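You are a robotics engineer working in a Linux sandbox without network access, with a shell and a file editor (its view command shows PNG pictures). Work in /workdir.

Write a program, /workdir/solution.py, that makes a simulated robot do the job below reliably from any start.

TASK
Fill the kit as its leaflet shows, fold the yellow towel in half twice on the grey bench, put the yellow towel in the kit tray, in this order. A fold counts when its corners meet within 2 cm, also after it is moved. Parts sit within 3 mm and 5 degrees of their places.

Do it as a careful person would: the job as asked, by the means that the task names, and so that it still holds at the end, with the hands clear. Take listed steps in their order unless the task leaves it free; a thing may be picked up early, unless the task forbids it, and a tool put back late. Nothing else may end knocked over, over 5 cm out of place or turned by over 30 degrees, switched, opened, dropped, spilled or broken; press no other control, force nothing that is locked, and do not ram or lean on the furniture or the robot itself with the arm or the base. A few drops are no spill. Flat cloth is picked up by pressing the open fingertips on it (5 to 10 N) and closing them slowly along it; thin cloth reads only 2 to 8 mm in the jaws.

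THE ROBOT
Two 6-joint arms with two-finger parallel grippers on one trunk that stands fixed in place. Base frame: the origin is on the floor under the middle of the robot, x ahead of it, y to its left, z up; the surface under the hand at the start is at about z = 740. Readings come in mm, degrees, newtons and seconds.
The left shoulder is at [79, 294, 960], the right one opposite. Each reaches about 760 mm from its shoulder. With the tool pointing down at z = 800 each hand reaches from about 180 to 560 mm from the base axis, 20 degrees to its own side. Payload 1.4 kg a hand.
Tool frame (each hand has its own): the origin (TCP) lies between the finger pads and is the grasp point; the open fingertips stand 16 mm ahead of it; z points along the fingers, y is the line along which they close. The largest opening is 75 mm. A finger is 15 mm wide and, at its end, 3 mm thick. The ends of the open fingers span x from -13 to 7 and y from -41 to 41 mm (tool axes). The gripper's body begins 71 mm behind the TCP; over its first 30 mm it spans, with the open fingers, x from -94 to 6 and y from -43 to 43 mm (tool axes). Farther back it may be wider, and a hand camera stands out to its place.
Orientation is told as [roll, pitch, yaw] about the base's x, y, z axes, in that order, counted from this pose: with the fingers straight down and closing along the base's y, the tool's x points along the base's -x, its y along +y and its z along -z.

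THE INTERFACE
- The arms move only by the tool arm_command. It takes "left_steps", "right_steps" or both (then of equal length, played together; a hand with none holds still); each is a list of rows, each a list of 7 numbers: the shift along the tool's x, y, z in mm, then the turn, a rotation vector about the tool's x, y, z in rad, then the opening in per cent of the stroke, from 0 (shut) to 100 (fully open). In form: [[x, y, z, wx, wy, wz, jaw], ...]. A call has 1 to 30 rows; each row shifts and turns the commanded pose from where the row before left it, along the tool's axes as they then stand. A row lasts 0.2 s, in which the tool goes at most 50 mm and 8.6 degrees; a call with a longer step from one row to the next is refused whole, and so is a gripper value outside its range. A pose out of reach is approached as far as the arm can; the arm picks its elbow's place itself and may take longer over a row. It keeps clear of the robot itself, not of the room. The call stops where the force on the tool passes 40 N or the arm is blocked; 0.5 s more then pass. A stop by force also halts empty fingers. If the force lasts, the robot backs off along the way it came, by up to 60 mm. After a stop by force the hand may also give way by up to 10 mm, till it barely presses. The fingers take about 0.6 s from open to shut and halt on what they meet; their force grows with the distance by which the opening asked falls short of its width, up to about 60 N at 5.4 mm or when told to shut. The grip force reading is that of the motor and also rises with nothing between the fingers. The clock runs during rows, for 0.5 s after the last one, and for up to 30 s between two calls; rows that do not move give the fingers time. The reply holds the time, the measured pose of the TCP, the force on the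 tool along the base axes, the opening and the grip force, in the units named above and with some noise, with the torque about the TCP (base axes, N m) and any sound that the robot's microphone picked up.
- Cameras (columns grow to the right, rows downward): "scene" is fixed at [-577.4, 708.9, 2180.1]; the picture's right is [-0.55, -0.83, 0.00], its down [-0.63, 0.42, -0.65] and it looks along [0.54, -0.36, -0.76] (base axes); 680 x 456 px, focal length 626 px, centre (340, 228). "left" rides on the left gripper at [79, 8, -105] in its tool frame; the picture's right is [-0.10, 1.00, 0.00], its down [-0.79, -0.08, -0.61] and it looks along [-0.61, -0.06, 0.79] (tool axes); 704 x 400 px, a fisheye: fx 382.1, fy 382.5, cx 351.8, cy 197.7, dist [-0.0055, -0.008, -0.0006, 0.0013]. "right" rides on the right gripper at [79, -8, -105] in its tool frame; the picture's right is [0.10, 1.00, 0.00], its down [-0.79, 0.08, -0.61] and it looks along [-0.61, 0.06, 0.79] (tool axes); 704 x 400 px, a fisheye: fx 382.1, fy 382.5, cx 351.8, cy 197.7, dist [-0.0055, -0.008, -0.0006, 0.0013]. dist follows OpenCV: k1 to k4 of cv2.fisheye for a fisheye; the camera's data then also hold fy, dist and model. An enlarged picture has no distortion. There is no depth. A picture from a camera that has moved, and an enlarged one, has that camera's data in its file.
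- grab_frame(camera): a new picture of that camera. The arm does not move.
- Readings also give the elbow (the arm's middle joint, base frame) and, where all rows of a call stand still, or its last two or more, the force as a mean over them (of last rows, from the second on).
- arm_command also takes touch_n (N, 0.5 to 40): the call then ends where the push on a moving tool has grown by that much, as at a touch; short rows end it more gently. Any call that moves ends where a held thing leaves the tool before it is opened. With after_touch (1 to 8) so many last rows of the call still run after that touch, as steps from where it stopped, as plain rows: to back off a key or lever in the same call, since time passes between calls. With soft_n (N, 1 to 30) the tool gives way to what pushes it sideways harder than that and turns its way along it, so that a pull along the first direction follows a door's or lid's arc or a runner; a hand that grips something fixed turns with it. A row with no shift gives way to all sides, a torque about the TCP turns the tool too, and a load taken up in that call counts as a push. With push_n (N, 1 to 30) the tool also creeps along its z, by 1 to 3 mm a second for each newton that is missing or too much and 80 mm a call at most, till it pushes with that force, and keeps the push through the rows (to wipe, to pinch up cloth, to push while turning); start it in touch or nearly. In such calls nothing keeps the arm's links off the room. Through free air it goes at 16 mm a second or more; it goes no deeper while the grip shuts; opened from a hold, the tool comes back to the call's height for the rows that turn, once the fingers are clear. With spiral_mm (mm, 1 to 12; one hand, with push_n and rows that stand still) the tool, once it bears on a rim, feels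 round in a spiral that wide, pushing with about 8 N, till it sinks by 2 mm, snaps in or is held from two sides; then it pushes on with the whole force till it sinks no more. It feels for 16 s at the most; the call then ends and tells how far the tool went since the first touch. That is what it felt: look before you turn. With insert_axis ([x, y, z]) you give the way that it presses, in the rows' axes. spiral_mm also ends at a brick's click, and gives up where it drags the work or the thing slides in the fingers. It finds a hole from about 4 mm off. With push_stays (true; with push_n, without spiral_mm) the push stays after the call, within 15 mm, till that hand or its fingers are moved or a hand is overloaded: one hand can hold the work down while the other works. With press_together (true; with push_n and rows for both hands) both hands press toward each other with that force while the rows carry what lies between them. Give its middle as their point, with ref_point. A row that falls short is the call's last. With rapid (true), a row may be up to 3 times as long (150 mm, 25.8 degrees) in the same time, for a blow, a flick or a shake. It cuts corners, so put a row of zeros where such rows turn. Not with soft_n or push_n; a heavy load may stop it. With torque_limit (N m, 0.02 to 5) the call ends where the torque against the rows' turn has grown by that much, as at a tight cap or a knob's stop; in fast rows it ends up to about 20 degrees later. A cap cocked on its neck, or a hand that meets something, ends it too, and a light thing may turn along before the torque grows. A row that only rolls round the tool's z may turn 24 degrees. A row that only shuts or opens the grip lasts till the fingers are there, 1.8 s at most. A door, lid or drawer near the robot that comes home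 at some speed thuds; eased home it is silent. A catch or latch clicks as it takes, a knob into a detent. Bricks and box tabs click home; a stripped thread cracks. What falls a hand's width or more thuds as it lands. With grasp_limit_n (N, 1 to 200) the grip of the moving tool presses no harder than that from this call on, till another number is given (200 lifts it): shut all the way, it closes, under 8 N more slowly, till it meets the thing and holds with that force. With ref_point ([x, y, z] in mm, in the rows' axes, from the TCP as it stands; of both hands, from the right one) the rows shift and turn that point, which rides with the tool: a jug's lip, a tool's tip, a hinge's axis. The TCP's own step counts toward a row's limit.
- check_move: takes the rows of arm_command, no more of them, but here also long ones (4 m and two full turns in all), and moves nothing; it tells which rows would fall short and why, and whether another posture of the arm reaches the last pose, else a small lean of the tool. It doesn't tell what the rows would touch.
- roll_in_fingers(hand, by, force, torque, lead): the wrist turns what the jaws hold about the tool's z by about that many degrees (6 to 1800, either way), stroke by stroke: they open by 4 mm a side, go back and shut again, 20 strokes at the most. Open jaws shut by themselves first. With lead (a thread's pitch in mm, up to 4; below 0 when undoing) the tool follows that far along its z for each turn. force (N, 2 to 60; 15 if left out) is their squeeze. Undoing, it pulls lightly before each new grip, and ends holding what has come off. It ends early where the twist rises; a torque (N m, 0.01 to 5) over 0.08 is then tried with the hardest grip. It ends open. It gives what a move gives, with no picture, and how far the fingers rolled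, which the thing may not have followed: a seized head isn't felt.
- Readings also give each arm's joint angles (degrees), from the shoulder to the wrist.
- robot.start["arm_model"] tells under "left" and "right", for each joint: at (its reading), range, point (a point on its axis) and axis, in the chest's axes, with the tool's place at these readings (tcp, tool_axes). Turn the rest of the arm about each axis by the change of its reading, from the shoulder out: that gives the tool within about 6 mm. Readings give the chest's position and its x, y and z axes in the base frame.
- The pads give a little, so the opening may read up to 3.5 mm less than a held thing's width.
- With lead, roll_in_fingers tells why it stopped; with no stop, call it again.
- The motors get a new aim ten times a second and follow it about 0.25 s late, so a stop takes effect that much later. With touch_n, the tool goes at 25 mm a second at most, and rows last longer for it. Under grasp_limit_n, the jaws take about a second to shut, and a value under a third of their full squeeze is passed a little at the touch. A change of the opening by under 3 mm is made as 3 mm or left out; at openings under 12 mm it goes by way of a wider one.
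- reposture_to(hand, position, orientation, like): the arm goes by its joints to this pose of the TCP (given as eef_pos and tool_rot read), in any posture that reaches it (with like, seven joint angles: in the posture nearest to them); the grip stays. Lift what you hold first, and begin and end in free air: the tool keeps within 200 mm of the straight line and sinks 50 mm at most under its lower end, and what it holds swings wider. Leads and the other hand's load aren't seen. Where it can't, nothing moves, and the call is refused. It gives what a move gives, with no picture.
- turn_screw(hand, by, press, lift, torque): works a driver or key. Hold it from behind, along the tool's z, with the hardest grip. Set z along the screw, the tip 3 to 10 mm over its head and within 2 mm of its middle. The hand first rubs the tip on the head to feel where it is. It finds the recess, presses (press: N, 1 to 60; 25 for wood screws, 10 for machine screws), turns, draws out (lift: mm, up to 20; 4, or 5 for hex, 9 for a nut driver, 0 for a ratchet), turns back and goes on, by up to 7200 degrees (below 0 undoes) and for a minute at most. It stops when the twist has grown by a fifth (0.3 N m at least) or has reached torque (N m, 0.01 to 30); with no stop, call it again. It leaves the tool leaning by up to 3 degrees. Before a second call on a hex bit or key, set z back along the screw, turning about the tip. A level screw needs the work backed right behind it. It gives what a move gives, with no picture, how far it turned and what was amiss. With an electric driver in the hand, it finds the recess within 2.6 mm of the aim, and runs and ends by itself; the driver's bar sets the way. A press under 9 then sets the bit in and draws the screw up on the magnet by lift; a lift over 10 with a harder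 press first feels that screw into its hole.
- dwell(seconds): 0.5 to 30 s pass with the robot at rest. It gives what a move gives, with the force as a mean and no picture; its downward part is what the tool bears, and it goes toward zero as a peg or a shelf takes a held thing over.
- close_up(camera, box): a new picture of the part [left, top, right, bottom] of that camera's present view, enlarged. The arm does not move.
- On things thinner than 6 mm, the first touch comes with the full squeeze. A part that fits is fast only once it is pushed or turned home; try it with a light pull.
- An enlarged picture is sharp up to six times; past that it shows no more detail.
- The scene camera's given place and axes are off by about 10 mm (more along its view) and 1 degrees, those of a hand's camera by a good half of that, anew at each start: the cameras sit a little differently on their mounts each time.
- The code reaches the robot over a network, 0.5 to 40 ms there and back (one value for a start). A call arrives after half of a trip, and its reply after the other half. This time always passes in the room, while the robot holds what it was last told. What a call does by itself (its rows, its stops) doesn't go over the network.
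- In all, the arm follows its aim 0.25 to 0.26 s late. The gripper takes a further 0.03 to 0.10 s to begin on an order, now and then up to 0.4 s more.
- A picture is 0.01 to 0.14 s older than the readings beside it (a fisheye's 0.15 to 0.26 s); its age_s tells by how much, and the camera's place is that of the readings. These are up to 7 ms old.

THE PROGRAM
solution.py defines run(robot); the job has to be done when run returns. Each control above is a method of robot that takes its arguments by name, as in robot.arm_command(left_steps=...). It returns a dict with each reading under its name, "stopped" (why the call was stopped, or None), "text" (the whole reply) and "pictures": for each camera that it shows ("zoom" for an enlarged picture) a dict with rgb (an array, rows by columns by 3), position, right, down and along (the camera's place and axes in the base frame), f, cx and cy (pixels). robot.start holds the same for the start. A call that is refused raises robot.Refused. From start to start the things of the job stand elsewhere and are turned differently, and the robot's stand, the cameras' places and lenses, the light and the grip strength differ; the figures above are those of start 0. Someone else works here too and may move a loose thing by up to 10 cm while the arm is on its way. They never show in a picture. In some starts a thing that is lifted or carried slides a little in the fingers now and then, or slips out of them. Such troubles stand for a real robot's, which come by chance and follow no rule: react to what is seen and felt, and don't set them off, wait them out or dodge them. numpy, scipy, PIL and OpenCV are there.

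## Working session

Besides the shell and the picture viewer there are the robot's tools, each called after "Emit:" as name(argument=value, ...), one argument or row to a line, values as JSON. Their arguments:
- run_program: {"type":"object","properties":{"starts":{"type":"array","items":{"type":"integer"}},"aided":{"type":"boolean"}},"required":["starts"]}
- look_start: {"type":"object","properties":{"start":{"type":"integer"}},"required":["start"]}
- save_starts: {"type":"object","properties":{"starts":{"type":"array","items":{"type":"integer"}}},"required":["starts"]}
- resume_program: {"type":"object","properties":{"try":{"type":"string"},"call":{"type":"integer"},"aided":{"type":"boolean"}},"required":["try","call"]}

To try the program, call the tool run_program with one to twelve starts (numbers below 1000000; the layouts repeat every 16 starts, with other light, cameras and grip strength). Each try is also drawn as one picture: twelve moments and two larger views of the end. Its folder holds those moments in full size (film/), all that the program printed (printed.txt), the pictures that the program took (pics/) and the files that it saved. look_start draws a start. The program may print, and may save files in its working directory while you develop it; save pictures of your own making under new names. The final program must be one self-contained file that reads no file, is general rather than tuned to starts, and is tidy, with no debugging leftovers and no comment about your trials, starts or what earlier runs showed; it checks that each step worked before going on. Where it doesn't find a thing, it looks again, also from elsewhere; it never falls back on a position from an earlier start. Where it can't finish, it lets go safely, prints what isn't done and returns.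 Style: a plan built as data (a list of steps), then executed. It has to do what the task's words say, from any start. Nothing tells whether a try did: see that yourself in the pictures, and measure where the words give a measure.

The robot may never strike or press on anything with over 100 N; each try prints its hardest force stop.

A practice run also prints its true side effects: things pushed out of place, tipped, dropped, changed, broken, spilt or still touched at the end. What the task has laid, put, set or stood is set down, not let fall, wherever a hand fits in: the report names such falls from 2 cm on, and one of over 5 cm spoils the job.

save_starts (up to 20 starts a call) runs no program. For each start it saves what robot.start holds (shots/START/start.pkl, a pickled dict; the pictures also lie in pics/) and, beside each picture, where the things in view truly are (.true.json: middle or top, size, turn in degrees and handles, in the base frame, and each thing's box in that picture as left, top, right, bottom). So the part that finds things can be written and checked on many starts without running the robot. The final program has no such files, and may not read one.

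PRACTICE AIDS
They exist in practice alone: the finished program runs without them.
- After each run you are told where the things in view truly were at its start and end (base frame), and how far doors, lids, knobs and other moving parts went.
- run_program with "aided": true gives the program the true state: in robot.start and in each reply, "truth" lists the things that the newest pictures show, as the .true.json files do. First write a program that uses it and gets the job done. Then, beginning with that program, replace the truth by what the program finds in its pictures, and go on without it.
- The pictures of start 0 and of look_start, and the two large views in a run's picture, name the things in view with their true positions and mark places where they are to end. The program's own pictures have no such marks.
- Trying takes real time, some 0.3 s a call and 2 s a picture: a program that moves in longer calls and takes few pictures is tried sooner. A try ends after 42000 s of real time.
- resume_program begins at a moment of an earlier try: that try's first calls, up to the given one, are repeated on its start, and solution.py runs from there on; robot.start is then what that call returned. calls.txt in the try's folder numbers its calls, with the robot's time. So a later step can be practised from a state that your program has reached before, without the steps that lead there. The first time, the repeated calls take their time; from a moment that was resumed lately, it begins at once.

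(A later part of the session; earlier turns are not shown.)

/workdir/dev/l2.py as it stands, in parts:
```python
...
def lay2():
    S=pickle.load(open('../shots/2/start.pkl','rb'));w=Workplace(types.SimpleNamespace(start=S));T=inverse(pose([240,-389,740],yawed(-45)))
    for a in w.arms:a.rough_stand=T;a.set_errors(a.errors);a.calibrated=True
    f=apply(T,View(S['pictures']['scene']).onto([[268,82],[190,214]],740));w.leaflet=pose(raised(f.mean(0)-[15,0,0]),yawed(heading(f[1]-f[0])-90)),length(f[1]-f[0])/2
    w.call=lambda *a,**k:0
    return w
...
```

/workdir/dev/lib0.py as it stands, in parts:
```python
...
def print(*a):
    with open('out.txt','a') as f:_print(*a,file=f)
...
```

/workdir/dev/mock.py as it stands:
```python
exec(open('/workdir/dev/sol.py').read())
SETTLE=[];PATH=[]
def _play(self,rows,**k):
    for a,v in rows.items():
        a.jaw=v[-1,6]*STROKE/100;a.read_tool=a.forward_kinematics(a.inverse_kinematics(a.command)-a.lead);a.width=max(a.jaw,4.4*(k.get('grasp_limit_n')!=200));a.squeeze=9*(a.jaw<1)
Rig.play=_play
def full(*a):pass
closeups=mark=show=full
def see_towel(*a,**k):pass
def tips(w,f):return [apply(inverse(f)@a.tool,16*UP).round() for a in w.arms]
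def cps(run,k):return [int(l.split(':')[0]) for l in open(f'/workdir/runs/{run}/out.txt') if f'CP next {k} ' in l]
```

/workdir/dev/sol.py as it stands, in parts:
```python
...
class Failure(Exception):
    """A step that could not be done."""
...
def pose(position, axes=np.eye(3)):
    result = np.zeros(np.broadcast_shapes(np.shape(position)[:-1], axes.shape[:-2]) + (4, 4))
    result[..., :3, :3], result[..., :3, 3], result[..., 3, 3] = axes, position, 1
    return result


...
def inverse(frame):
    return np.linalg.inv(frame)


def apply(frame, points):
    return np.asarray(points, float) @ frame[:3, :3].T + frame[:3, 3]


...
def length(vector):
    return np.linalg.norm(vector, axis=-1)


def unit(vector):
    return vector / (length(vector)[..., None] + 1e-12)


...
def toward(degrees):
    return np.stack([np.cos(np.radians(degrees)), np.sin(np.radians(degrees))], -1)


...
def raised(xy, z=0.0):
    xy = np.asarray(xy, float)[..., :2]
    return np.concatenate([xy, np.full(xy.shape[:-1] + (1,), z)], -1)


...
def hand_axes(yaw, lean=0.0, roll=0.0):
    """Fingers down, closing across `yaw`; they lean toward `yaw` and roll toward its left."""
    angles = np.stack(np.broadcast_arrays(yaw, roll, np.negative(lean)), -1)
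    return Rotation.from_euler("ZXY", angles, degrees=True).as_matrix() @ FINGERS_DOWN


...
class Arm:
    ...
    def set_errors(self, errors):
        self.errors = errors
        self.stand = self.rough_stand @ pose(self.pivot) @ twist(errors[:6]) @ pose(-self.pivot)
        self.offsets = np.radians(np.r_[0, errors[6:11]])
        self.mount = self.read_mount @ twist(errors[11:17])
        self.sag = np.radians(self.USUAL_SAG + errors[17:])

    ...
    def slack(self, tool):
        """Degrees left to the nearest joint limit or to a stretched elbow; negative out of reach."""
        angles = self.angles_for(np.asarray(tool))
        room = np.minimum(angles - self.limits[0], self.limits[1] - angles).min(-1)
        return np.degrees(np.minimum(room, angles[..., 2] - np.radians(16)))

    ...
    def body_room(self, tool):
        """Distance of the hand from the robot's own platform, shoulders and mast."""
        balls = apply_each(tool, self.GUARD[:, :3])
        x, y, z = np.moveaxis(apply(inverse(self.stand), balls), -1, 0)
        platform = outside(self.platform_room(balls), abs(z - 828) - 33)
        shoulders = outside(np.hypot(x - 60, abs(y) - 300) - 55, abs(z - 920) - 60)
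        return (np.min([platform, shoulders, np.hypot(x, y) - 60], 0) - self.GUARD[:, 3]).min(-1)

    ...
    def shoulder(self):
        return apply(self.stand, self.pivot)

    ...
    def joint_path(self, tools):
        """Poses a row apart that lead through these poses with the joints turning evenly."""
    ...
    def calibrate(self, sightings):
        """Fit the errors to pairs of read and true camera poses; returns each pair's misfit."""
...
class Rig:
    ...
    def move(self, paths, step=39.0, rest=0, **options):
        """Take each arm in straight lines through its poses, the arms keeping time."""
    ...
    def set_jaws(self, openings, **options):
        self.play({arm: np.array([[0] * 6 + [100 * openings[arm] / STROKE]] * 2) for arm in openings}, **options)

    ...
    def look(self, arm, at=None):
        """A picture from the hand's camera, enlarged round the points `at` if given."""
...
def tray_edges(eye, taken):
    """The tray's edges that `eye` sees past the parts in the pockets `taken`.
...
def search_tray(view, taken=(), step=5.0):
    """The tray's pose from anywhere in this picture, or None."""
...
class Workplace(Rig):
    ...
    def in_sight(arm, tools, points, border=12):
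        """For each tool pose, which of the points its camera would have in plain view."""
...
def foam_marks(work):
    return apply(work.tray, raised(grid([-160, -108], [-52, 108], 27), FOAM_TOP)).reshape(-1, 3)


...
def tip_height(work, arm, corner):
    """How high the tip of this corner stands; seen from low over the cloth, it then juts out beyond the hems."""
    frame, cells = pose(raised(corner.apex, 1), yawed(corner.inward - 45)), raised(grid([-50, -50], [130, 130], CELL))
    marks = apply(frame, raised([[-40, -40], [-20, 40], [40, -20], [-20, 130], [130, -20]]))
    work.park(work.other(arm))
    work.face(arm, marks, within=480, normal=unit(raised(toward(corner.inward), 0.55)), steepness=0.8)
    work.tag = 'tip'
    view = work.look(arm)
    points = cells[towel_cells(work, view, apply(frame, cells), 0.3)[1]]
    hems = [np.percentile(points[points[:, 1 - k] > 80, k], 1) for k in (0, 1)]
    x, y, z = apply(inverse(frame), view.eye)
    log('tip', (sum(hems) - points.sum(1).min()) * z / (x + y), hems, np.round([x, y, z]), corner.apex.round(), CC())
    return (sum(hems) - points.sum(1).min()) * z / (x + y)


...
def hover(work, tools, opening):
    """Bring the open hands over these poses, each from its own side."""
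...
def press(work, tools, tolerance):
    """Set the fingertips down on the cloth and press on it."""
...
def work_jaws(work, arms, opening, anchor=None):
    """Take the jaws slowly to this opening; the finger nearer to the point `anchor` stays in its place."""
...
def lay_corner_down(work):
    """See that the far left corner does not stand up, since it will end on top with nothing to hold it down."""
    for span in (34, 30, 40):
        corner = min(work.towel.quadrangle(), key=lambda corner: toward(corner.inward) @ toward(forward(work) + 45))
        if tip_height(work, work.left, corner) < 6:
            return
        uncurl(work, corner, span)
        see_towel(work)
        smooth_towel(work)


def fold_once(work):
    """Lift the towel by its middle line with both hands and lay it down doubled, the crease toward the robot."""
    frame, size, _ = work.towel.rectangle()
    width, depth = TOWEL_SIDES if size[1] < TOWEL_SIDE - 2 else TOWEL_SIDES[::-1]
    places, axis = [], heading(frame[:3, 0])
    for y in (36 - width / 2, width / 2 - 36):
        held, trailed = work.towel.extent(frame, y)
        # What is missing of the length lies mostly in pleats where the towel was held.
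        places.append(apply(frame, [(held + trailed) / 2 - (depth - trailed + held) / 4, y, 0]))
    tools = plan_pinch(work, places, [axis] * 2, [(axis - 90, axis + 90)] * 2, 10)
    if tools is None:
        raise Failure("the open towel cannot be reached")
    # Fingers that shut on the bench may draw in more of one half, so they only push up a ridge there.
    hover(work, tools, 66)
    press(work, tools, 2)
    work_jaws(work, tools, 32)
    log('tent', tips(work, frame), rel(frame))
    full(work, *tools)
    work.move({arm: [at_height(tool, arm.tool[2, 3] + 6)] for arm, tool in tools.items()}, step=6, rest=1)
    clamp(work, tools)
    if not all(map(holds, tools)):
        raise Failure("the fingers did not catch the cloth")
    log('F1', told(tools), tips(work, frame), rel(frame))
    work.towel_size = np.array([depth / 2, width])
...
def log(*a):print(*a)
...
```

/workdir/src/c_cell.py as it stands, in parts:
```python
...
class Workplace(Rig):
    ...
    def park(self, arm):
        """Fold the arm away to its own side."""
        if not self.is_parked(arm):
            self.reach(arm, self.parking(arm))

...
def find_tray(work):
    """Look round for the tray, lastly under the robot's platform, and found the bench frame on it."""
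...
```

View /workdir/dev/v.png

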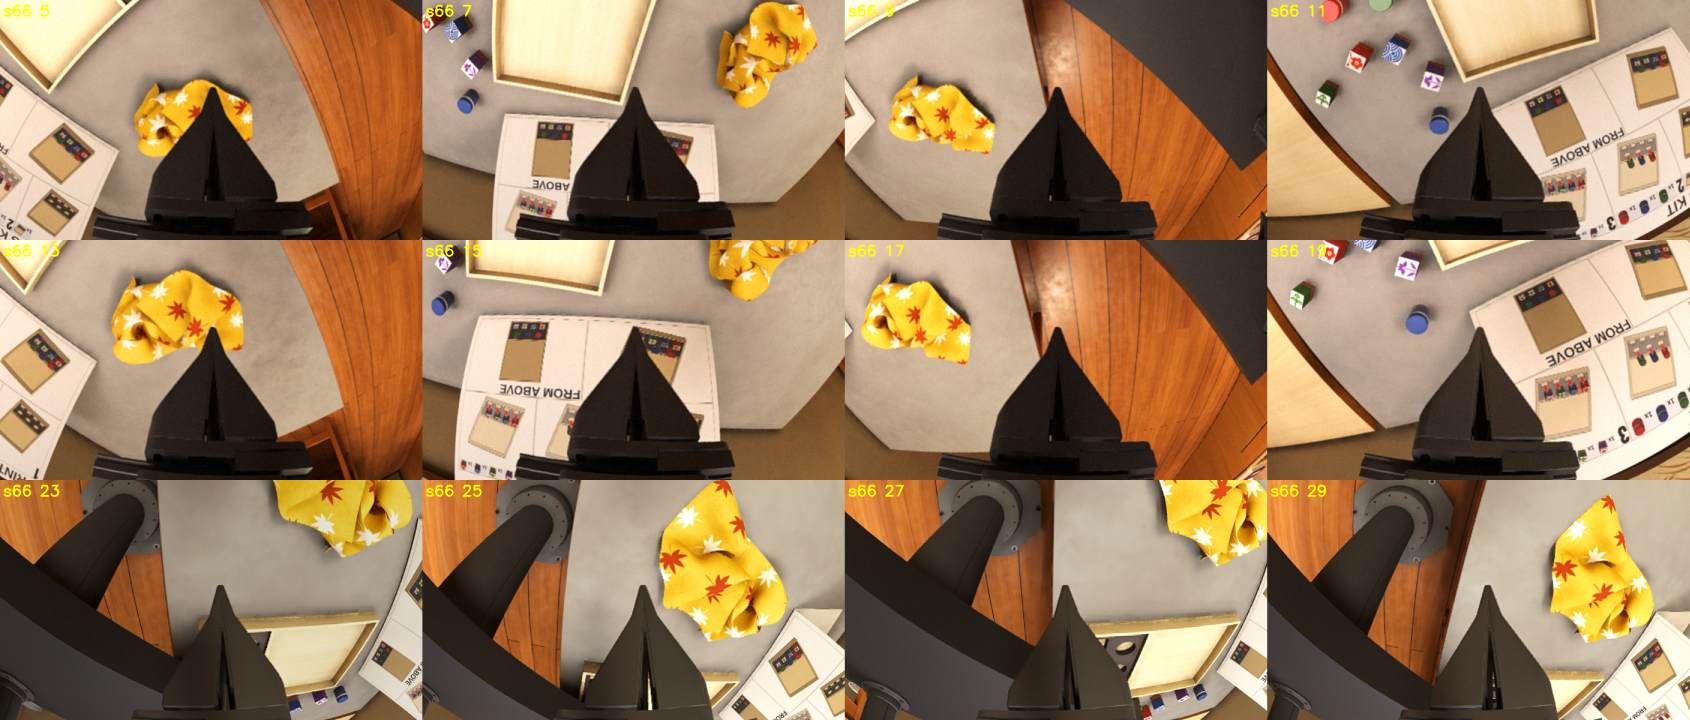

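```bash
cd /workdir && cat src/b_tray.py | sed -n '1,160p'; sed -n '/^class Workplace/,$p' src/c_cell.py; cat dev/l2.py
```

```text
# ---------------------------------------------------------------- the tray

TRAY_HALF = np.array([166.0, 114.0])
TRAY_RIM, TRAY_FLOOR, TRAY_WALL = 26.0, 5.0, 6.0
FOAM_TOP, FOAM_END = 17.0, -58.0
FOAM_MIDDLE, FOAM_HALF = np.array([-109.0, 0.0, FOAM_TOP]), np.array([51.0, 108.0])
BAY_MIDDLE = np.array([54.0, 0.0, TRAY_FLOOR])
PART_HEIGHT = 40.0
HALF_WIDTH = {"jar": 17.0, "stamp": 14.0}
POCKET_PLAY = 1.0
POCKETS = ([("jar", np.array([-85.0, y])) for y in (64, 0, -64)]
           + [("stamp", np.array([-136.0, y])) for y in (78, 26, -26, -78)])


def section(kind, count=20):
    """Points round a jar's or a stamp's section of half width 1, with their outward normals."""
    if kind == "jar":
        points = toward(np.arange(count) * 360 / count)
        return points, points
    normals = np.repeat(toward(np.arange(4) * 90), count // 4, 0)
    return normals + np.tile(np.linspace(-0.75, 0.75, count // 4), 4)[:, None] * left_of(normals), normals


def straight_edge(first, last, z, bright_side):
    count = int(length(np.subtract(last, first)) / 6)
    return np.c_[raised(np.linspace(first, last, count), z), np.tile(raised(bright_side), (count, 1))]


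def tray_edges(eye, taken):
    """The tray's edges that `eye` sees past the parts in the pockets `taken`.

    Each row holds a point and the direction of the edge's brighter side.
    """
    (x, y), (inner_x, inner_y) = TRAY_HALF, TRAY_HALF - TRAY_WALL
    lines = [([-inner_x, 4 - inner_y], [-inner_x, inner_y - 4], [-1, 0]),
             ([FOAM_END, 4 - inner_y], [FOAM_END, inner_y - 4], [1, 0])]
    if inner_x - eye[0] > eye[2] / 4:
        lines.append(([inner_x, 6 - inner_y], [inner_x, inner_y - 6], [1, 0]))
    for side in (-1, 1):
        lines += [([4 - x, side * y], [x - 4, side * y], [0, -side]),
                  ([side * x, 4 - y], [side * x, y - 4], [-side, 0]),
                  ([4 - inner_x, side * inner_y], [FOAM_END - 4, side * inner_y], [0, side])]
        if inner_y - side * eye[1] > eye[2] / 4:
            lines.append(([FOAM_END + 15, side * inner_y], [inner_x - 8, side * inner_y], [0, side]))
    edges = [straight_edge(first, last, TRAY_RIM, bright) for first, last, bright in lines]
    for kind, middle in POCKETS:
        half = HALF_WIDTH[kind] + POCKET_PLAY
        shape, normals = section(kind)
        points = middle + half * shape
        for z, other in ((FOAM_TOP, TRAY_FLOOR), (TRAY_FLOOR, FOAM_TOP)):
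            slope = (eye[:2] - points) / (eye[2] - z)
            past = np.linalg.norm(points + slope * (other - z) - middle, 2 if kind == "jar" else np.inf, axis=1)
            rim = points + slope * (TRAY_RIM - z)
            seen = (past < half - 0.3) & (abs(rim - FOAM_MIDDLE[:2]) < FOAM_HALF - 2).all(1)
            edges.append(np.c_[raised(points, z), raised(-normals)][seen])
    edges = np.vstack(edges)
    for middle, z in itertools.product(taken, np.linspace(FOAM_TOP, TRAY_FLOOR + PART_HEIGHT, 3)):
        sight = eye - edges[:, :3]
        edges = edges[length(edges[:, :2] + sight[:, :2] * (z - edges[:, 2:3]) / sight[:, 2:] - middle) > 22]
    return edges


def edge_normals(view, frame, edges):
    """Pixels of the edge points and the direction across each edge in the picture."""
    points, sides = edges[:, :3], edges[:, 3:6]
    along = edges[:, 6:9] if edges.shape[1] > 6 else np.cross(sides, UP)
    pixels, ahead, aside = (view.project(apply(frame, points + 0.5 * step)) for step in (0, along, sides))
    across = unit(left_of(ahead - pixels))
    return pixels, across * np.sign(np.sum(across * (aside - pixels), 1))[:, None]


def seek_edges(image, clear, pixels, across, reach):
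    """Offset of the strongest rise near each pixel (of the strongest change, in a colour image)."""
    offsets = np.arange(-reach - 1, reach + 1.01, 0.5)
    places = pixels[:, None] + offsets[:, None] * across[:, None]
    values = sample(image, places)
    rise, offsets = values[:, 2:] - values[:, :-2], offsets[1:-1]
    rise = length(rise) if rise.ndim == 3 else rise
    peak = np.argmax((rise * np.exp(-0.5 * (offsets / reach) ** 2))[:, 1:-1], 1) + 1
    strength = rise[np.arange(len(peak)), peak]
    weights = np.clip(rise - 0.4 * strength[:, None], 0, None) * (abs(offsets - offsets[peak, None]) < 2.1)
    visible = sample(clear, places).min(1) > 0.99
    return weights @ offsets / (weights.sum(1) + 1e-9), visible & (strength > 5), visible


def fit_edges(view, image, frame, model, reaches, freedom, close=0.8):
    """Move `frame` till the model's edges lie on those of the image.

    `freedom` tells how far each shift and turn of the frame may be expected to go. Returns the
    frame, the number of edge points that fit within `close` pixels and their share of those in view.
    """
    guess, change = frame, np.zeros(6)
    stiffness = np.diag(0.1 / np.maximum(freedom, 1e-4) ** 2)
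    for reach in reaches:
        edges = model(apply(inverse(frame), view.eye))
        pixels, across = edge_normals(view, frame, edges)
        offsets, found, visible = seek_edges(image, view.clear, pixels, across, reach)
        if found.sum() < 12:
            return guess, 0, 0.0
        points, across, aims = edges[found, :3], across[found], (pixels + across * offsets[:, None])[found]
        for _ in range(3):
            trials = [guess @ twist(change + step) for step in np.vstack([np.zeros(6), 0.01 * np.eye(6)])]
            misses = np.sum((aims - view.project(apply_each(np.array(trials), points))) * across, -1)
            slopes, miss = (misses[0] - misses[1:]) / 0.01, misses[0]
            weighted = slopes / (1 + (4 * miss / reach) ** 2)
            change += np.linalg.solve(weighted @ slopes.T + stiffness, weighted @ miss - stiffness @ change)
        frame = guess @ twist(change)
    fitting = int(np.sum(abs(miss) < close))
    return frame, fitting, fitting / visible.sum()


def brightness(rgb):
    return cv2.GaussianBlur(rgb[..., :2].mean(-1).astype(np.float32), (0, 0), 0.7)


def track_tray(view, guess, reaches, taken=(), freedom=(30, 30, 30, 6, 6, 6)):
    """The tray's pose in this picture, or None if it isn't near the guess."""
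    frame, fitting, share = fit_edges(view, brightness(view.rgb), guess, lambda eye: tray_edges(eye, taken),
                                      reaches, freedom)
    view.dbg = (fitting, round(share, 2))
    return frame if fitting > 90 and share > 0.62 or fitting > 45 and share > 0.85 else None


def tray_template(yaw, step, taken):
    """The dark foam with its pale rim and pockets, from above."""
    points = grid([-140, -140], [140, 140], step) @ yawed(yaw)[:2, :2] + FOAM_MIDDLE[:2]
    off = abs(points - FOAM_MIDDLE[:2]) - FOAM_HALF
    inside, pale = off.max(-1) < TRAY_WALL, off.max(-1) > 0
    for kind, middle in POCKETS:
        pale |= length(points - middle) < HALF_WIDTH[kind]
    for middle in taken:
        inside &= length(points - middle) > 22
    template = inside * (pale - pale[inside].mean())
    return template.astype(np.float32), inside.astype(np.float32)


def search_tray(view, taken=(), step=5.0):
    """The tray's pose from anywhere in this picture, or None."""
    points = raised(grid(view.eye[:2] - 550, view.eye[:2] + 550, step), FOAM_TOP)
    colours, seen = view.colours(points)
    if not seen.any():
        return None
    plan = brightness(np.where(seen[..., None], colours, np.median(colours[seen])))
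    matches = []
    for yaw in range(0, 360, 6):
        template, inside = tray_template(yaw, step, taken)
        mean, square = (cv2.filter2D(plan ** power, -1, inside / inside.sum()) for power in (1, 2))
        score = cv2.filter2D(plan, -1, template) / np.sqrt(np.maximum(square - mean ** 2, 0) + 200)
        best = np.unravel_index(np.argmax(score), score.shape)
        matches.append((score[best], pose(points[best], yawed(yaw)) @ pose(-FOAM_MIDDLE)))
    matches.sort(key=lambda match: -match[0])
    for (_, guess), first in itertools.product(matches[:5], (8, 16)):
        frame = track_tray(view, guess, (first, first, 8, 6, 4, 3, 2, 2), taken)
        if frame is not None:
            return frame
    return None
class Workplace(Rig):
    """The robot together with what it knows of the bench."""

    def __init__(self, robot):
        super().__init__(robot)
        self.tray = np.eye(4)
        self.leaflet = None
        self.orders = []
        self.parts = {}
        self.filled = set()
        self.towel = None
        self.towel_size = None
        self.towel_trailing = 0.0
        self.hangings = 0
        self.towel_area = raised(grid([-170, 170], [150, 550], 30)).reshape(-1, 3)
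        self.random = np.random.default_rng(0)

    @property
    def taken(self):
        return [order.place for order in self.filled]

    @property
    def facing(self):
        return heading(self.right.stand[:3, 0])

    def expect_towel(self, frame, low, high):
        self.towel_trailing = heading(frame[:3, 0])
        self.towel_area = apply(frame, raised(grid(low, high, 30))).reshape(-1, 3)

    def leaflet_room(self, points):
        """Distance of points from the leaflet; till it is found, from all the space behind the tray."""
        if self.leaflet is None:
            return TRAY_HALF[0] + 0.25 * points[..., 2] - points[..., 0]
        foot, half_width = self.leaflet
        x, y, z = np.moveaxis(apply(inverse(foot), points), -1, 0)
        lean = np.radians(LEAFLET_LEAN)
        return outside(z * np.sin(lean) - x * np.cos(lean), abs(y) - half_width, z - LEAFLET_HEIGHT)

    def tray_room(self, points):
        x, y, z = np.moveaxis(apply(inverse(self.tray), points), -1, 0)
        beyond = outside(abs(x) - TRAY_HALF[0], abs(y) - TRAY_HALF[1])
        walls = np.minimum(abs(beyond + TRAY_WALL / 2), abs(x - FOAM_END - TRAY_WALL / 2)) - TRAY_WALL / 2
        return np.min([outside(beyond, z - TRAY_FLOOR), outside(beyond, x - FOAM_END, z - FOAM_TOP),
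                       outside(np.maximum(beyond, walls), z - TRAY_RIM)], 0)

    @staticmethod
    def drawn_in(arm, bearing, z=200.0):
        return pose(raised(arm.shoulder[:2] + 300 * toward(bearing), z), hand_axes(bearing))

    def route(self, arm, goal, floor):
        """A way to the pose through free air above `floor`, with the hand drawn in if need be."""
        first, last = (at_height(tool, max(tool[2, 3], floor)) for tool in (arm.tool, goal))
        bearings = [arm.bearing(tool[:3, 3]) for tool in (first, last)]
        near, far = (self.drawn_in(arm, bearing, floor + 20) for bearing in bearings)
        high = [self.drawn_in(arm, bearing) for bearing in bearings]
        routes, other = [], self.other(arm)
        for detour in ([], [near], [far], high[:1], high[1:], high):
            path = arm.joint_path([first, *detour, last])
            path[:, 2, 3] = np.maximum(path[:, 2, 3], floor)
            room = np.min([self.leaflet_room(apply_each(path, arm.outline(arm.width))).min(1) - 45,
                           arm.body_room(path) - 5, arms_apart((arm, path), (other, other.tool[None]))[:, 0] - 25], 0)
            routes.append((np.maximum(-room, 0).max() + 4 * len(routes), [first, *path, goal]))
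        return min(routes, key=lambda route: route[0])[1]

    def swing(self, arm, goal, floor=110.0):
        """Go to a pose through free air; returns whether the hand got there."""
        for extra in (0, 0, 50):
            self.move({arm: self.route(arm, goal, floor + extra)}, rest=2)
            if gap(arm.tool, goal)[0] < 14:
                return True
            log('RESYNC', gap(arm.tool, goal))
            arm.forget_command()
        return False

    def reach(self, arm, goal, floor=110.0):
        if not self.swing(arm, goal, floor):
            raise Failure(f"the {arm.hand} hand did not get where it was sent")

    def outward(self, arm, tool, distance):
        """The pose shifted to the arm's own side."""
        return shifted(tool, distance * unit(arm.shoulder - self.other(arm).shoulder))

    def parking(self, arm):
        return self.drawn_in(arm, self.facing + (65 if arm is self.left else -65), 220)

    def is_parked(self, arm):
        return gap(arm.tool, self.parking(arm))[0] < 40

    def park(self, arm):
        """Fold the arm away to its own side."""
        if not self.is_parked(arm):
            self.reach(arm, self.parking(arm))

    def lookouts(self, arm, count=30000):
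        """A random choice of tool poses in free air from which the camera can look round."""
        bearing = np.radians(self.random.uniform(-110, 110, count))
        reach, z = self.random.uniform(170, 620, count), self.random.uniform(110, 400, count)
        places = np.c_[arm.pivot[:2] + reach[:, None] * toward(np.degrees(bearing)), BENCH_HEIGHT + z]
        wrists = self.random.uniform([-65, -45, -110], [20, 45, 110], (count, 3))
        axes = turn(bearing[:, None] * UP) @ Rotation.from_euler("YXZ", wrists, degrees=True).as_matrix()
        tools = arm.stand @ pose(places, axes @ FINGERS_DOWN)
        tools = tools[arm.slack(tools) > 5]
        points = apply_each(tools, arm.outline(arm.width))
        free = (points[..., 2] > 90) & (self.leaflet_room(points) > 45)
        tools, other = tools[free.all(1) & (arm.body_room(tools) > 35)], self.other(arm)
        return tools[arms_apart((arm, tools), (other, other.tool[None]))[:, 0] > 50]

    @staticmethod
    def in_sight(arm, tools, points, border=12):
        """For each tool pose, which of the points its camera would have in plain view."""
        lens, cameras = arm.lens, tools @ arm.mount
        lens.frame, lens.clear = arm.mount, np.ones_like(lens.clear)
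        for hull in gripper_hulls(arm.width):
            lens.hide(hull, border + 8)
        pixels = lens.pixels(apply_each(inverse(cameras), points))
        inside = ((pixels > border) & (pixels < lens.size - border)).all(-1)
        columns, rows = np.moveaxis(np.clip(pixels, 0, lens.size - 1).astype(int), -1, 0)
        return inside & (lens.clear[rows, columns] > 0) & arm.sees_past_platform(cameras[:, None, :3, 3], points)

    def face(self, arm, points, border=20, within=400, normal=UP, steepness=0.7):
        """Take the camera to where it sees most of the points, and squarely; returns which it sees."""
        tools = self.lookouts(arm)
        sight = (tools @ arm.mount)[:, None, :3, 3] - points
        squareness = unit(sight) @ normal
        seen = self.in_sight(arm, tools, points, border) & (length(sight) < within) & (squareness > steepness)
        effort = length(arm.angles_for(tools) - arm.angles_for(arm.tool))
        best = np.argmax((seen * (1 + squareness)).mean(1) - 0.02 * effort)
        if seen[best].any():
            self.swing(arm, tools[best])
            self.call("dwell", seconds=0.5)
        return seen[best]

    def survey(self, arm, points, most, **wishes):
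        """Pictures that between them show the points."""
        for _ in range(most):
            seen = self.face(arm, points, **wishes)
            if seen.any():
                yield self.look(arm)
            if seen.all() or not seen.any():
                return
            points = points[~seen]


def find_tray(work):
    """Look round for the tray, lastly under the robot's platform, and found the bench frame on it."""
    work.set_jaws({arm: 0 for arm in work.arms})
    looks = [*itertools.product([work.right], (260, 350), (30, -10, 55, -45), [-25]),
             *itertools.product([work.left], (460, 400), (-55, -42), [-70])]
    for arm, reach, bearing, aside in looks:
        other = work.other(arm)
        work.park(other)
        place = raised(arm.shoulder[:2] + reach * toward(bearing), 230 if arm is work.right else 150)
        work.move({arm: arm.joint_path([arm.tool, pose(place, hand_axes(bearing + aside))])}, rest=2)
        view = work.look(arm)
        tray = search_tray(view)
        if tray is not None:
            arm.calibrate([(view.read_frame, inverse(tray) @ view.frame)])
            other.rough_stand = arm.rough_stand
            other.set_errors(other.errors)
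            log('found', arm.hand, reach, bearing, view.dbg, inverse(arm.rough_stand)[:3, 3], work.facing)
            return
    raise Failure("the kit tray is nowhere to be seen")


def foam_marks(work):
    return apply(work.tray, raised(grid([-160, -108], [-52, 108], 27), FOAM_TOP)).reshape(-1, 3)


def calibrate_arm(work, hand, wanted=10):
    """Learn the arm's errors by looking at the tray from many postures."""
    arm, other = work.arms if hand == "left" else work.arms[::-1]
    work.park(other)
    marks = foam_marks(work)
    sightings, visited = [], [arm.angles_for(arm.tool)]
    for _ in range(3 * wanted):
        tools = work.lookouts(arm)
        sight = (tools @ arm.mount)[:, :3, 3] - marks.mean(0)
        tools = tools[(length(sight) < 400) & (unit(sight)[:, 2] > 0.7)]
        tools = tools[np.argsort(-work.in_sight(arm, tools, marks, 20).mean(1), kind="stable")[:60]]
        angles = arm.angles_for(tools)
        novelty = length((angles[:, None] - visited) * [2, 1, 1, 1, 1.5, 0.7]).min(1)
        visited.append(angles[np.argmax(novelty)])
        work.swing(arm, tools[np.argmax(novelty)])
        view = work.look(arm)
        tray = track_tray(view, work.tray, (14, 9, 6, 4, 3, 2, 2)) if sightings else None
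        tray = search_tray(view) if tray is None else tray
        if tray is None:
            log('cal lost')
            continue
        sightings.append((view.read_frame, work.tray @ inverse(tray) @ view.frame))
        misfit = arm.calibrate(sightings)
        if misfit.max() > 4:
            log('cal pop', hand, len(sightings), misfit.round(1))
            sightings.pop(int(np.argmax(misfit)))
            arm.calibrate(sightings)
        if len(sightings) == wanted:
            log('cal', hand, misfit.round(1))
            arm.calibrated = True
            return
    raise Failure(f"the {hand} arm could not be calibrated on the tray")


def refind_tray(work):
    """Look where the tray stands now."""
    for shift, arm in itertools.product(([0, 0, 0], [0, -90, 0], [0, 90, 0], [90, 0, 0]), work.arms[::-1]):
        work.park(work.other(arm))
        work.face(arm, foam_marks(work) + shift, border=50, within=450)
        view = work.look(arm)
        tray = track_tray(view, work.tray, (12, 8, 5, 3, 2, 2), work.taken)
        tray = search_tray(view, work.taken) if tray is None else tray
        if tray is not None:
            log('refind', arm.hand, tray[:3, 3], heading(tray[:3, 0]))
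            work.tray = levelled(tray)
            return
    raise Failure("the kit tray was lost from sight")


def drag_tray(work, goal, opening):
    """Take the tray by its side wall, near the middle if that is free, and draw it to this pose."""
    arm = work.right
    x, lean = (values.ravel() for values in np.meshgrid(np.arange(-15, 130, 20), np.arange(-20, 45, 4)))
    grips = tip_pose(x[:, None] * [1, 0, 0] + [0, TRAY_WALL / 2 - TRAY_HALF[1], 11], hand_axes(0, lean))
    trays = [shifted(blend(work.tray, goal, share), z * UP) for share in np.linspace(0, 1, 9) for z in (0, 50)]
    room = np.min([np.minimum(hand_room(work, arm, tray @ grips, 30), arm.body_room(tray @ grips) - 20) for tray in trays], 0)
    grip = grips[np.argmax(np.minimum(room, 1) - 0.01 * abs(lean) - 0.01 * x)]
    log('drag', goal[:2, 3], grip[:3, 3], told({arm: grip}), room.max())
    work.park(work.left)
    arm.jaw = opening
    work.swing(arm, shifted(work.tray @ grip, 35 * UP))
    work.move({arm: [work.tray @ grip]}, step=10)
    work.set_jaws({arm: 0}, grasp_limit_n=40)
    if arm.width > TRAY_WALL / 3:
        work.move({arm: [goal @ grip]}, step=12, rest=1)
        work.settle({arm: goal @ grip}, 4)
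        work.bear_down([arm], 0)
        work.tray = levelled(arm.tool @ inverse(grip))
    work.set_jaws({arm: 30})
    work.move({arm: [shifted(arm.tool, 50 * UP)]}, step=15)


def slide_tray(work, goal):
    """Slide the tray till it is seen at this pose."""
    for _ in range(4):
        refind_tray(work)
        distance, angle = gap(work.tray, goal)
        if distance < 12 and angle < 5:
            return
        drag_tray(work, goal, 30)
    raise Failure("the tray would not slide")


def uncovered(work, first, last, room):
    """The tray's first pose between two values of y with so much room between its foam and the robot's platform."""
    foam = apply(inverse(work.tray), foam_marks(work))
    ys = [y for y in np.linspace(first, last) if work.right.platform_room(foam + [0, y, 0]).min() > room]
    return pose([0, [*ys, last][0], 0])


def uncover_tray(work):
    """Draw the tray to the left if the robot's platform overhangs its pockets."""
    if work.right.platform_room(foam_marks(work)).min() < 0:
        goal = uncovered(work, 0, 280, 80)
        drag_tray(work, goal, STROKE)
        if gap(work.tray, goal)[0] > 25:
            raise Failure("the tray would not slide")
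exec(open('mock.py').read())
import types
def lay2():
    S=pickle.load(open('../shots/2/start.pkl','rb'));w=Workplace(types.SimpleNamespace(start=S));T=inverse(pose([240,-389,740],yawed(-45)))
    for a in w.arms:a.rough_stand=T;a.set_errors(a.errors);a.calibrated=True
    f=apply(T,View(S['pictures']['scene']).onto([[268,82],[190,214]],740));w.leaflet=pose(raised(f.mean(0)-[15,0,0]),yawed(heading(f[1]-f[0])-90)),length(f[1]-f[0])/2
    w.call=lambda *a,**k:0
    return w
if __name__=='__main__':
  w=lay2();print(w.leaflet[0][:2,3],heading(w.leaflet[0][:3,0]),w.leaflet[1],np.degrees(w.right.limits));w.tray=pose([0,-350,0]);R=[]
  for yaw in(0,15,30,45,60):
    for y in range(160,420,40):
      for dx in(0,):
        x=-200+165*(np.cos(np.radians(yaw))+np.sin(np.radians(yaw)))+dx;f=pose([x,y,0],yawed(yaw));P=lambda *p:apply(f,raised(p))[:,:2];o=[]
        for pl,ax,ys,play in((P([-125,125],[-125,-125]),[yaw-12,yaw+12],[yaw]*2,50),(P([125,125],[125,-125]),[yaw+12,yaw-12],[yaw]*2,50),(P([138,138],[-138,-138]),[yaw+45]*2,[(yaw-45,yaw+135)]*2,80),(P([138,-138],[-138,138]),[yaw-45]*2,[(yaw+45,yaw-135)]*2,80),(P([0,128],[0,-128]),[yaw]*2,[(yaw-90,yaw+90)]*2,10)):
            t=plan_pinch(w,pl,ax,ys,play);o.append('/'.join(f'{h}{l}' for h,_,l,_ in told(t)) if t else '-')
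        print(yaw,round(x),y,'leaf',round(w.leaflet_room(raised(P([165,165],[165,-165],[165,0]))).min()),*o)
```

```bash
cd /workdir/dev && cat > l3.py <<'E'
__name__='x'
exec(open('l2.py').read())
w=lay2();a=w.left;a.width=0;m=foam_marks(w);R=[]
for reach,b,aside,lean,z in itertools.product((400,460,520),(-60,-50,-40),(-45,-60,-75),(25,35,45),(150,190,230)):
    t=(a.rough_stand@pose(raised(apply(inverse(a.rough_stand),a.shoulder)[:2]+reach*toward(b),z+740),hand_axes(b+aside,lean)))[None]
    e=(t@a.mount)[0,:3,3]-m.mean(0)
    R.append((w.in_sight(a,t,m,40).mean().round(2),unit(e)[2].round(2),round(length(e)),reach,b,aside,lean,z,a.slack(t)[0].round(),a.body_room(t)[0].round()))
R=[r for r in R if r[-1]>20 and r[-2]>3]
for r in sorted(R,key=lambda r:-r[0]-r[1])[:25]:print(*r)
E
python3 l3.py
```

```text
0.93 0.4 479 520 -50 -60 45 190 29.0 210.0
0.87 0.45 473 520 -50 -45 35 190 31.0 211.0
0.87 0.45 560 520 -40 -45 35 230 20.0 286.0
0.93 0.38 456 520 -50 -45 35 150 39.0 198.0
0.98 0.33 464 520 -50 -60 45 150 37.0 201.0
0.93 0.38 559 520 -40 -60 35 190 16.0 272.0
0.87 0.43 457 520 -50 -45 25 150 23.0 199.0
0.93 0.37 530 520 -40 -45 25 150 23.0 256.0
0.87 0.43 546 520 -40 -45 25 190 10.0 270.0
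0.98 0.32 545 520 -40 -60 35 150 27.0 261.0
0.93 0.36 538 520 -40 -45 45 190 46.0 265.0
0.76 0.52 456 400 -60 -75 25 190 22.0 84.0
0.78 0.5 508 460 -50 -45 35 230 35.0 191.0
0.76 0.52 492 520 -50 -45 35 230 20.0 226.0
1.0 0.28 542 520 -40 -60 45 150 37.0 261.0
0.93 0.35 555 520 -40 -60 45 190 29.0 273.0
0.87 0.41 570 520 -40 -60 45 230 18.0 285.0
0.87 0.4 435 400 -60 -75 35 150 32.0 66.0
0.87 0.4 484 460 -50 -45 45 190 53.0 175.0
0.93 0.34 559 460 -40 -60 45 190 40.0 228.0
0.87 0.4 574 460 -40 -60 45 230 31.0 242.0
0.78 0.49 476 520 -50 -45 25 190 10.0 211.0
0.98 0.29 525 520 -40 -45 45 150 52.0 251.0
0.76 0.5 428 460 -60 -75 35 190 17.0 110.0
0.78 0.48 571 460 -40 -45 25 230 23.0 243.0
```

```bash
cd /workdir/dev && cat > l3.py <<'E'
__name__='x'
exec(open('l2.py').read())
w=lay2();a=w.right;a.width=0;m=foam_marks(w);R=[];E=tray_edges(np.array([0,0,300.]),[])[:,:3]
for reach,b,aside,lean,z in itertools.product((260,300,350),(20,30,40,55),(-70,-90,-105,-120),(-15,0,15,30),(150,230)):
    t=(a.rough_stand@pose(raised(apply(inverse(a.rough_stand),a.shoulder)[:2]+reach*toward(b),z+740),hand_axes(b+aside,lean)))[None]
    e=(t@a.mount)[0,:3,3]-m.mean(0)
    R.append((w.in_sight(a,t,m,20).mean().round(2),unit(e)[2].round(2),w.in_sight(a,t,E,10).mean().round(2),round(length(e)),reach,b,aside,lean,z,a.slack(t)[0].round(),a.body_room(t)[0].round()))
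R=[r for r in R if r[-1]>20 and r[-2]>3]
for r in sorted(R,key=lambda r:-r[0]-r[1]-r[2]/2)[:25]:print(*r)
print(np.degrees(a.limits))
E
python3 l3.py
```

```text
0.67 0.83 0.63 401 300 30 -70 -15 230 8.0 163.0
0.78 0.69 0.58 369 350 20 -90 -15 150 28.0 200.0
0.67 0.81 0.55 316 260 30 -70 -15 150 27.0 101.0
0.6 0.89 0.48 375 260 20 -70 -15 230 9.0 149.0
0.67 0.87 0.38 383 260 20 -90 -15 230 14.0 147.0
0.67 0.81 0.5 394 260 20 -120 0 230 7.0 132.0
0.67 0.83 0.45 401 300 20 -90 -15 230 14.0 179.0
0.67 0.78 0.54 428 350 20 -90 -15 230 11.0 221.0
0.67 0.85 0.39 391 260 30 -90 -15 230 14.0 133.0
0.78 0.71 0.45 446 350 20 -120 0 230 5.0 216.0
0.76 0.65 0.6 367 350 20 -90 0 150 30.0 197.0
0.67 0.81 0.46 410 300 30 -90 -15 230 14.0 161.0
0.56 0.87 0.55 383 260 30 -70 -15 230 9.0 135.0
0.67 0.79 0.49 421 300 40 -90 -15 230 14.0 137.0
0.67 0.76 0.55 438 350 30 -90 -15 230 11.0 199.0
0.56 0.85 0.58 392 260 40 -70 -15 230 9.0 116.0
0.67 0.71 0.64 446 350 40 -90 0 230 12.0 171.0
0.56 0.81 0.64 411 300 40 -70 -15 230 8.0 139.0
0.78 0.67 0.48 378 350 20 -105 -15 150 27.0 194.0
0.64 0.73 0.64 434 350 30 -90 0 230 12.0 200.0
0.58 0.85 0.52 392 300 20 -70 -15 230 8.0 181.0
0.67 0.74 0.55 449 350 40 -90 -15 230 11.0 169.0
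0.67 0.78 0.46 406 300 20 -105 0 230 15.0 178.0
0.67 0.81 0.4 316 260 20 -90 -15 150 33.0 116.0
0.56 0.82 0.6 407 260 55 -70 -15 230 9.0 86.0
[[-173.  -178.   -11.8  -74.2  -88.  -118. ]
 [ 148.    28.   161.2  101.8   88.   118. ]]
```

```bash
cd /workdir && ./ed <<'EOF'
F('c').sub('def find_tray','def foam_marks','''def find_tray(work):
    """Look round for the tray, lastly back under the robot's platform, and found the bench frame on it."""
    arm = work.right
    work.set_jaws({arm: 0 for arm in work.arms})
    work.park(work.left)
    looks = [*itertools.product((260, 350), (30, -10, 55, -45), [230], [-25], [0]),
             *itertools.product((300, 350), (30, 20), (230, 150), [-75], [-15])]
    for reach, bearing, z, aside, lean in looks:
        place = raised(arm.shoulder[:2] + reach * toward(bearing), z)
        work.move({arm: arm.joint_path([arm.tool, pose(place, hand_axes(bearing + aside, lean))])}, rest=2)
        view = work.look(arm)
        tray = search_tray(view)
        if tray is not None:
            arm.calibrate([(view.read_frame, inverse(tray) @ view.frame)])
            work.left.rough_stand = arm.rough_stand
            work.left.set_errors(work.left.errors)
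            log('found', reach, bearing, z, view.dbg, inverse(arm.rough_stand)[:3, 3], work.facing)
            return
    raise Failure("the kit tray is nowhere to be seen")


''')
F('g').rep("apply(frame, cells), 0.3)[1]]","apply(frame, cells), 0)[1]]")
F('i').rep("corner) < 6:","corner) < 5:")
F('i').rep("for y in (36 - width / 2, width / 2 - 36):","for y in (-3 / 8 * width, 3 / 8 * width):")
F('i').rep("""    # Fingers that shut on the bench may draw in more of one half, so they only push up a ridge there.
    hover(work, tools, 66)
    press(work, tools, 2)
    work_jaws(work, tools, 32)""","""    tools = {arm: tool @ pose([3, 0, 0]) for arm, tool in tools.items()}
    # Fingers that shut on the bench may draw in more of one half, so they only push up a ridge there.
    hover(work, tools, 62)
    press(work, tools, 2)
    work_jaws(work, tools, 30)""")
EOF
grep -n "def foam_marks" -B3 -A3 src/c_cell.py; ./go.sh 'fails=3,cap=2200,last=10'
```

```text
170-    raise Failure("the kit tray is nowhere to be seen")
171-
172-
173:def foam_marks(work):
174-    return apply(work.tray, raised(grid([-160, -108], [-52, 108], 27), FOAM_TOP)).reshape(-1, 3)
175-
176-
```

Emit:
run_program(
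  starts=[66,82],
  aided=true,
)

```text
start 66: the program ran to its end; ended at 652 s after 306 calls; force stops 0; side effects: none; picture: runs/168_start66/film.png
truly, at the start (base frame, mm): red plum stamp middle [108.0, -607.0, 760.0], turned -100.0 degrees; blue wave stamp middle [163.0, -573.0, 760.0], turned -99.0 degrees; green pine stamp middle [55.0, -700.0, 760.0], turned -9.0 degrees; purple iris stamp middle [230.0, -596.0, 760.0], turned 93.0 degrees; red ink jar middle [49.0, -541.0, 760.0], turned 155.0 degrees; blue ink jar middle [270.0, -676.0, 760.0], turned 75.0 degrees; green ink jar middle [122.0, -505.0, 760.0], turned -170.0 degrees; yellow towel middle [475.0, -167.0, 760.0], its own corners [[499.0, -188.0, 742.0], [404.0, -223.0, 752.0], [433.0, -208.0, 785.0], [522.0, -24.0, 741.0]], 28% lying open; grey bench top [470.0, -357.0, 740.0], turned 45.0 degrees; kit tray top [279.0, -427.0, 745.0], turned 45.0 degrees; kit tray middle [240.0, -389.0, 753.0], turned -135.0 degrees
truly, at the end (base frame, mm): red plum stamp middle [-41.0, -494.0, 765.0], turned -135.0 degrees; blue wave stamp middle [-77.0, -531.0, 765.0], turned -135.0 degrees; green pine stamp middle [-114.0, -568.0, 765.0], turned -135.0 degrees; purple iris stamp middle [-152.0, -605.0, 765.0], turned -134.0 degrees; red ink jar middle [-15.0, -539.0, 765.0], turned 78.0 degrees; blue ink jar middle [-60.0, -585.0, 765.0], turned 80.0 degrees; green ink jar middle [-106.0, -631.0, 765.0], turned -175.0 degrees; yellow towel middle [542.0, -93.0, 758.0], its own corners [[573.0, -116.0, 741.0], [495.0, -130.0, 748.0], [506.0, -122.0, 791.0], [535.0, 47.0, 741.0]], 24% lying open; grey bench top [470.0, -357.0, 740.0], turned 45.0 degrees; kit tray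 top [39.0, -683.0, 745.0], turned 45.0 degrees; kit tray middle [0.0, -645.0, 753.0], turned -135.0 degrees

start 82: the program ran to its end; ended at 3223 s after 1525 calls; force stops 0; side effects: none; picture: runs/168_start82/film.png
truly, at the start (base frame, mm): red plum stamp middle [108.0, -607.0, 760.0], turned -100.0 degrees; blue wave stamp middle [163.0, -573.0, 760.0], turned -99.0 degrees; green pine stamp middle [55.0, -700.0, 760.0], turned -9.0 degrees; purple iris stamp middle [230.0, -596.0, 760.0], turned 93.0 degrees; red ink jar middle [49.0, -541.0, 760.0], turned 155.0 degrees; blue ink jar middle [270.0, -676.0, 760.0], turned 75.0 degrees; green ink jar middle [122.0, -505.0, 760.0], turned -170.0 degrees; yellow towel middle [475.0, -167.0, 760.0], its own corners [[499.0, -188.0, 742.0], [404.0, -223.0, 752.0], [433.0, -208.0, 785.0], [522.0, -24.0, 741.0]], 28% lying open; grey bench top [470.0, -357.0, 740.0], turned 45.0 degrees; kit tray top [279.0, -427.0, 745.0], turned 45.0 degrees; kit tray middle [240.0, -389.0, 753.0], turned -135.0 degrees
truly, at the end (base frame, mm): red plum stamp middle [-34.0, -659.0, 754.0], turned 169.0 degrees; blue wave stamp middle [341.0, -98.0, 765.0], turned -134.0 degrees; green pine stamp middle [306.0, -137.0, 765.0], turned -134.0 degrees; purple iris stamp middle [420.0, -413.0, 754.0], turned 29.0 degrees; red ink jar middle [405.0, -107.0, 765.0], turned 170.0 degrees; blue ink jar middle [361.0, -152.0, 765.0], turned 134.0 degrees; green ink jar middle [315.0, -199.0, 765.0], turned -126.0 degrees; yellow towel middle [540.0, -97.0, 758.0], its own corners [[570.0, -121.0, 741.0], [498.0, -126.0, 747.0], [504.0, -124.0, 793.0], [536.0, 43.0, 741.0]], 23% lying open; grey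 bench top [470.0, -357.0, 740.0], turned 45.0 degrees; kit tray top [461.0, -249.0, 745.0], turned 46.0 degrees
```

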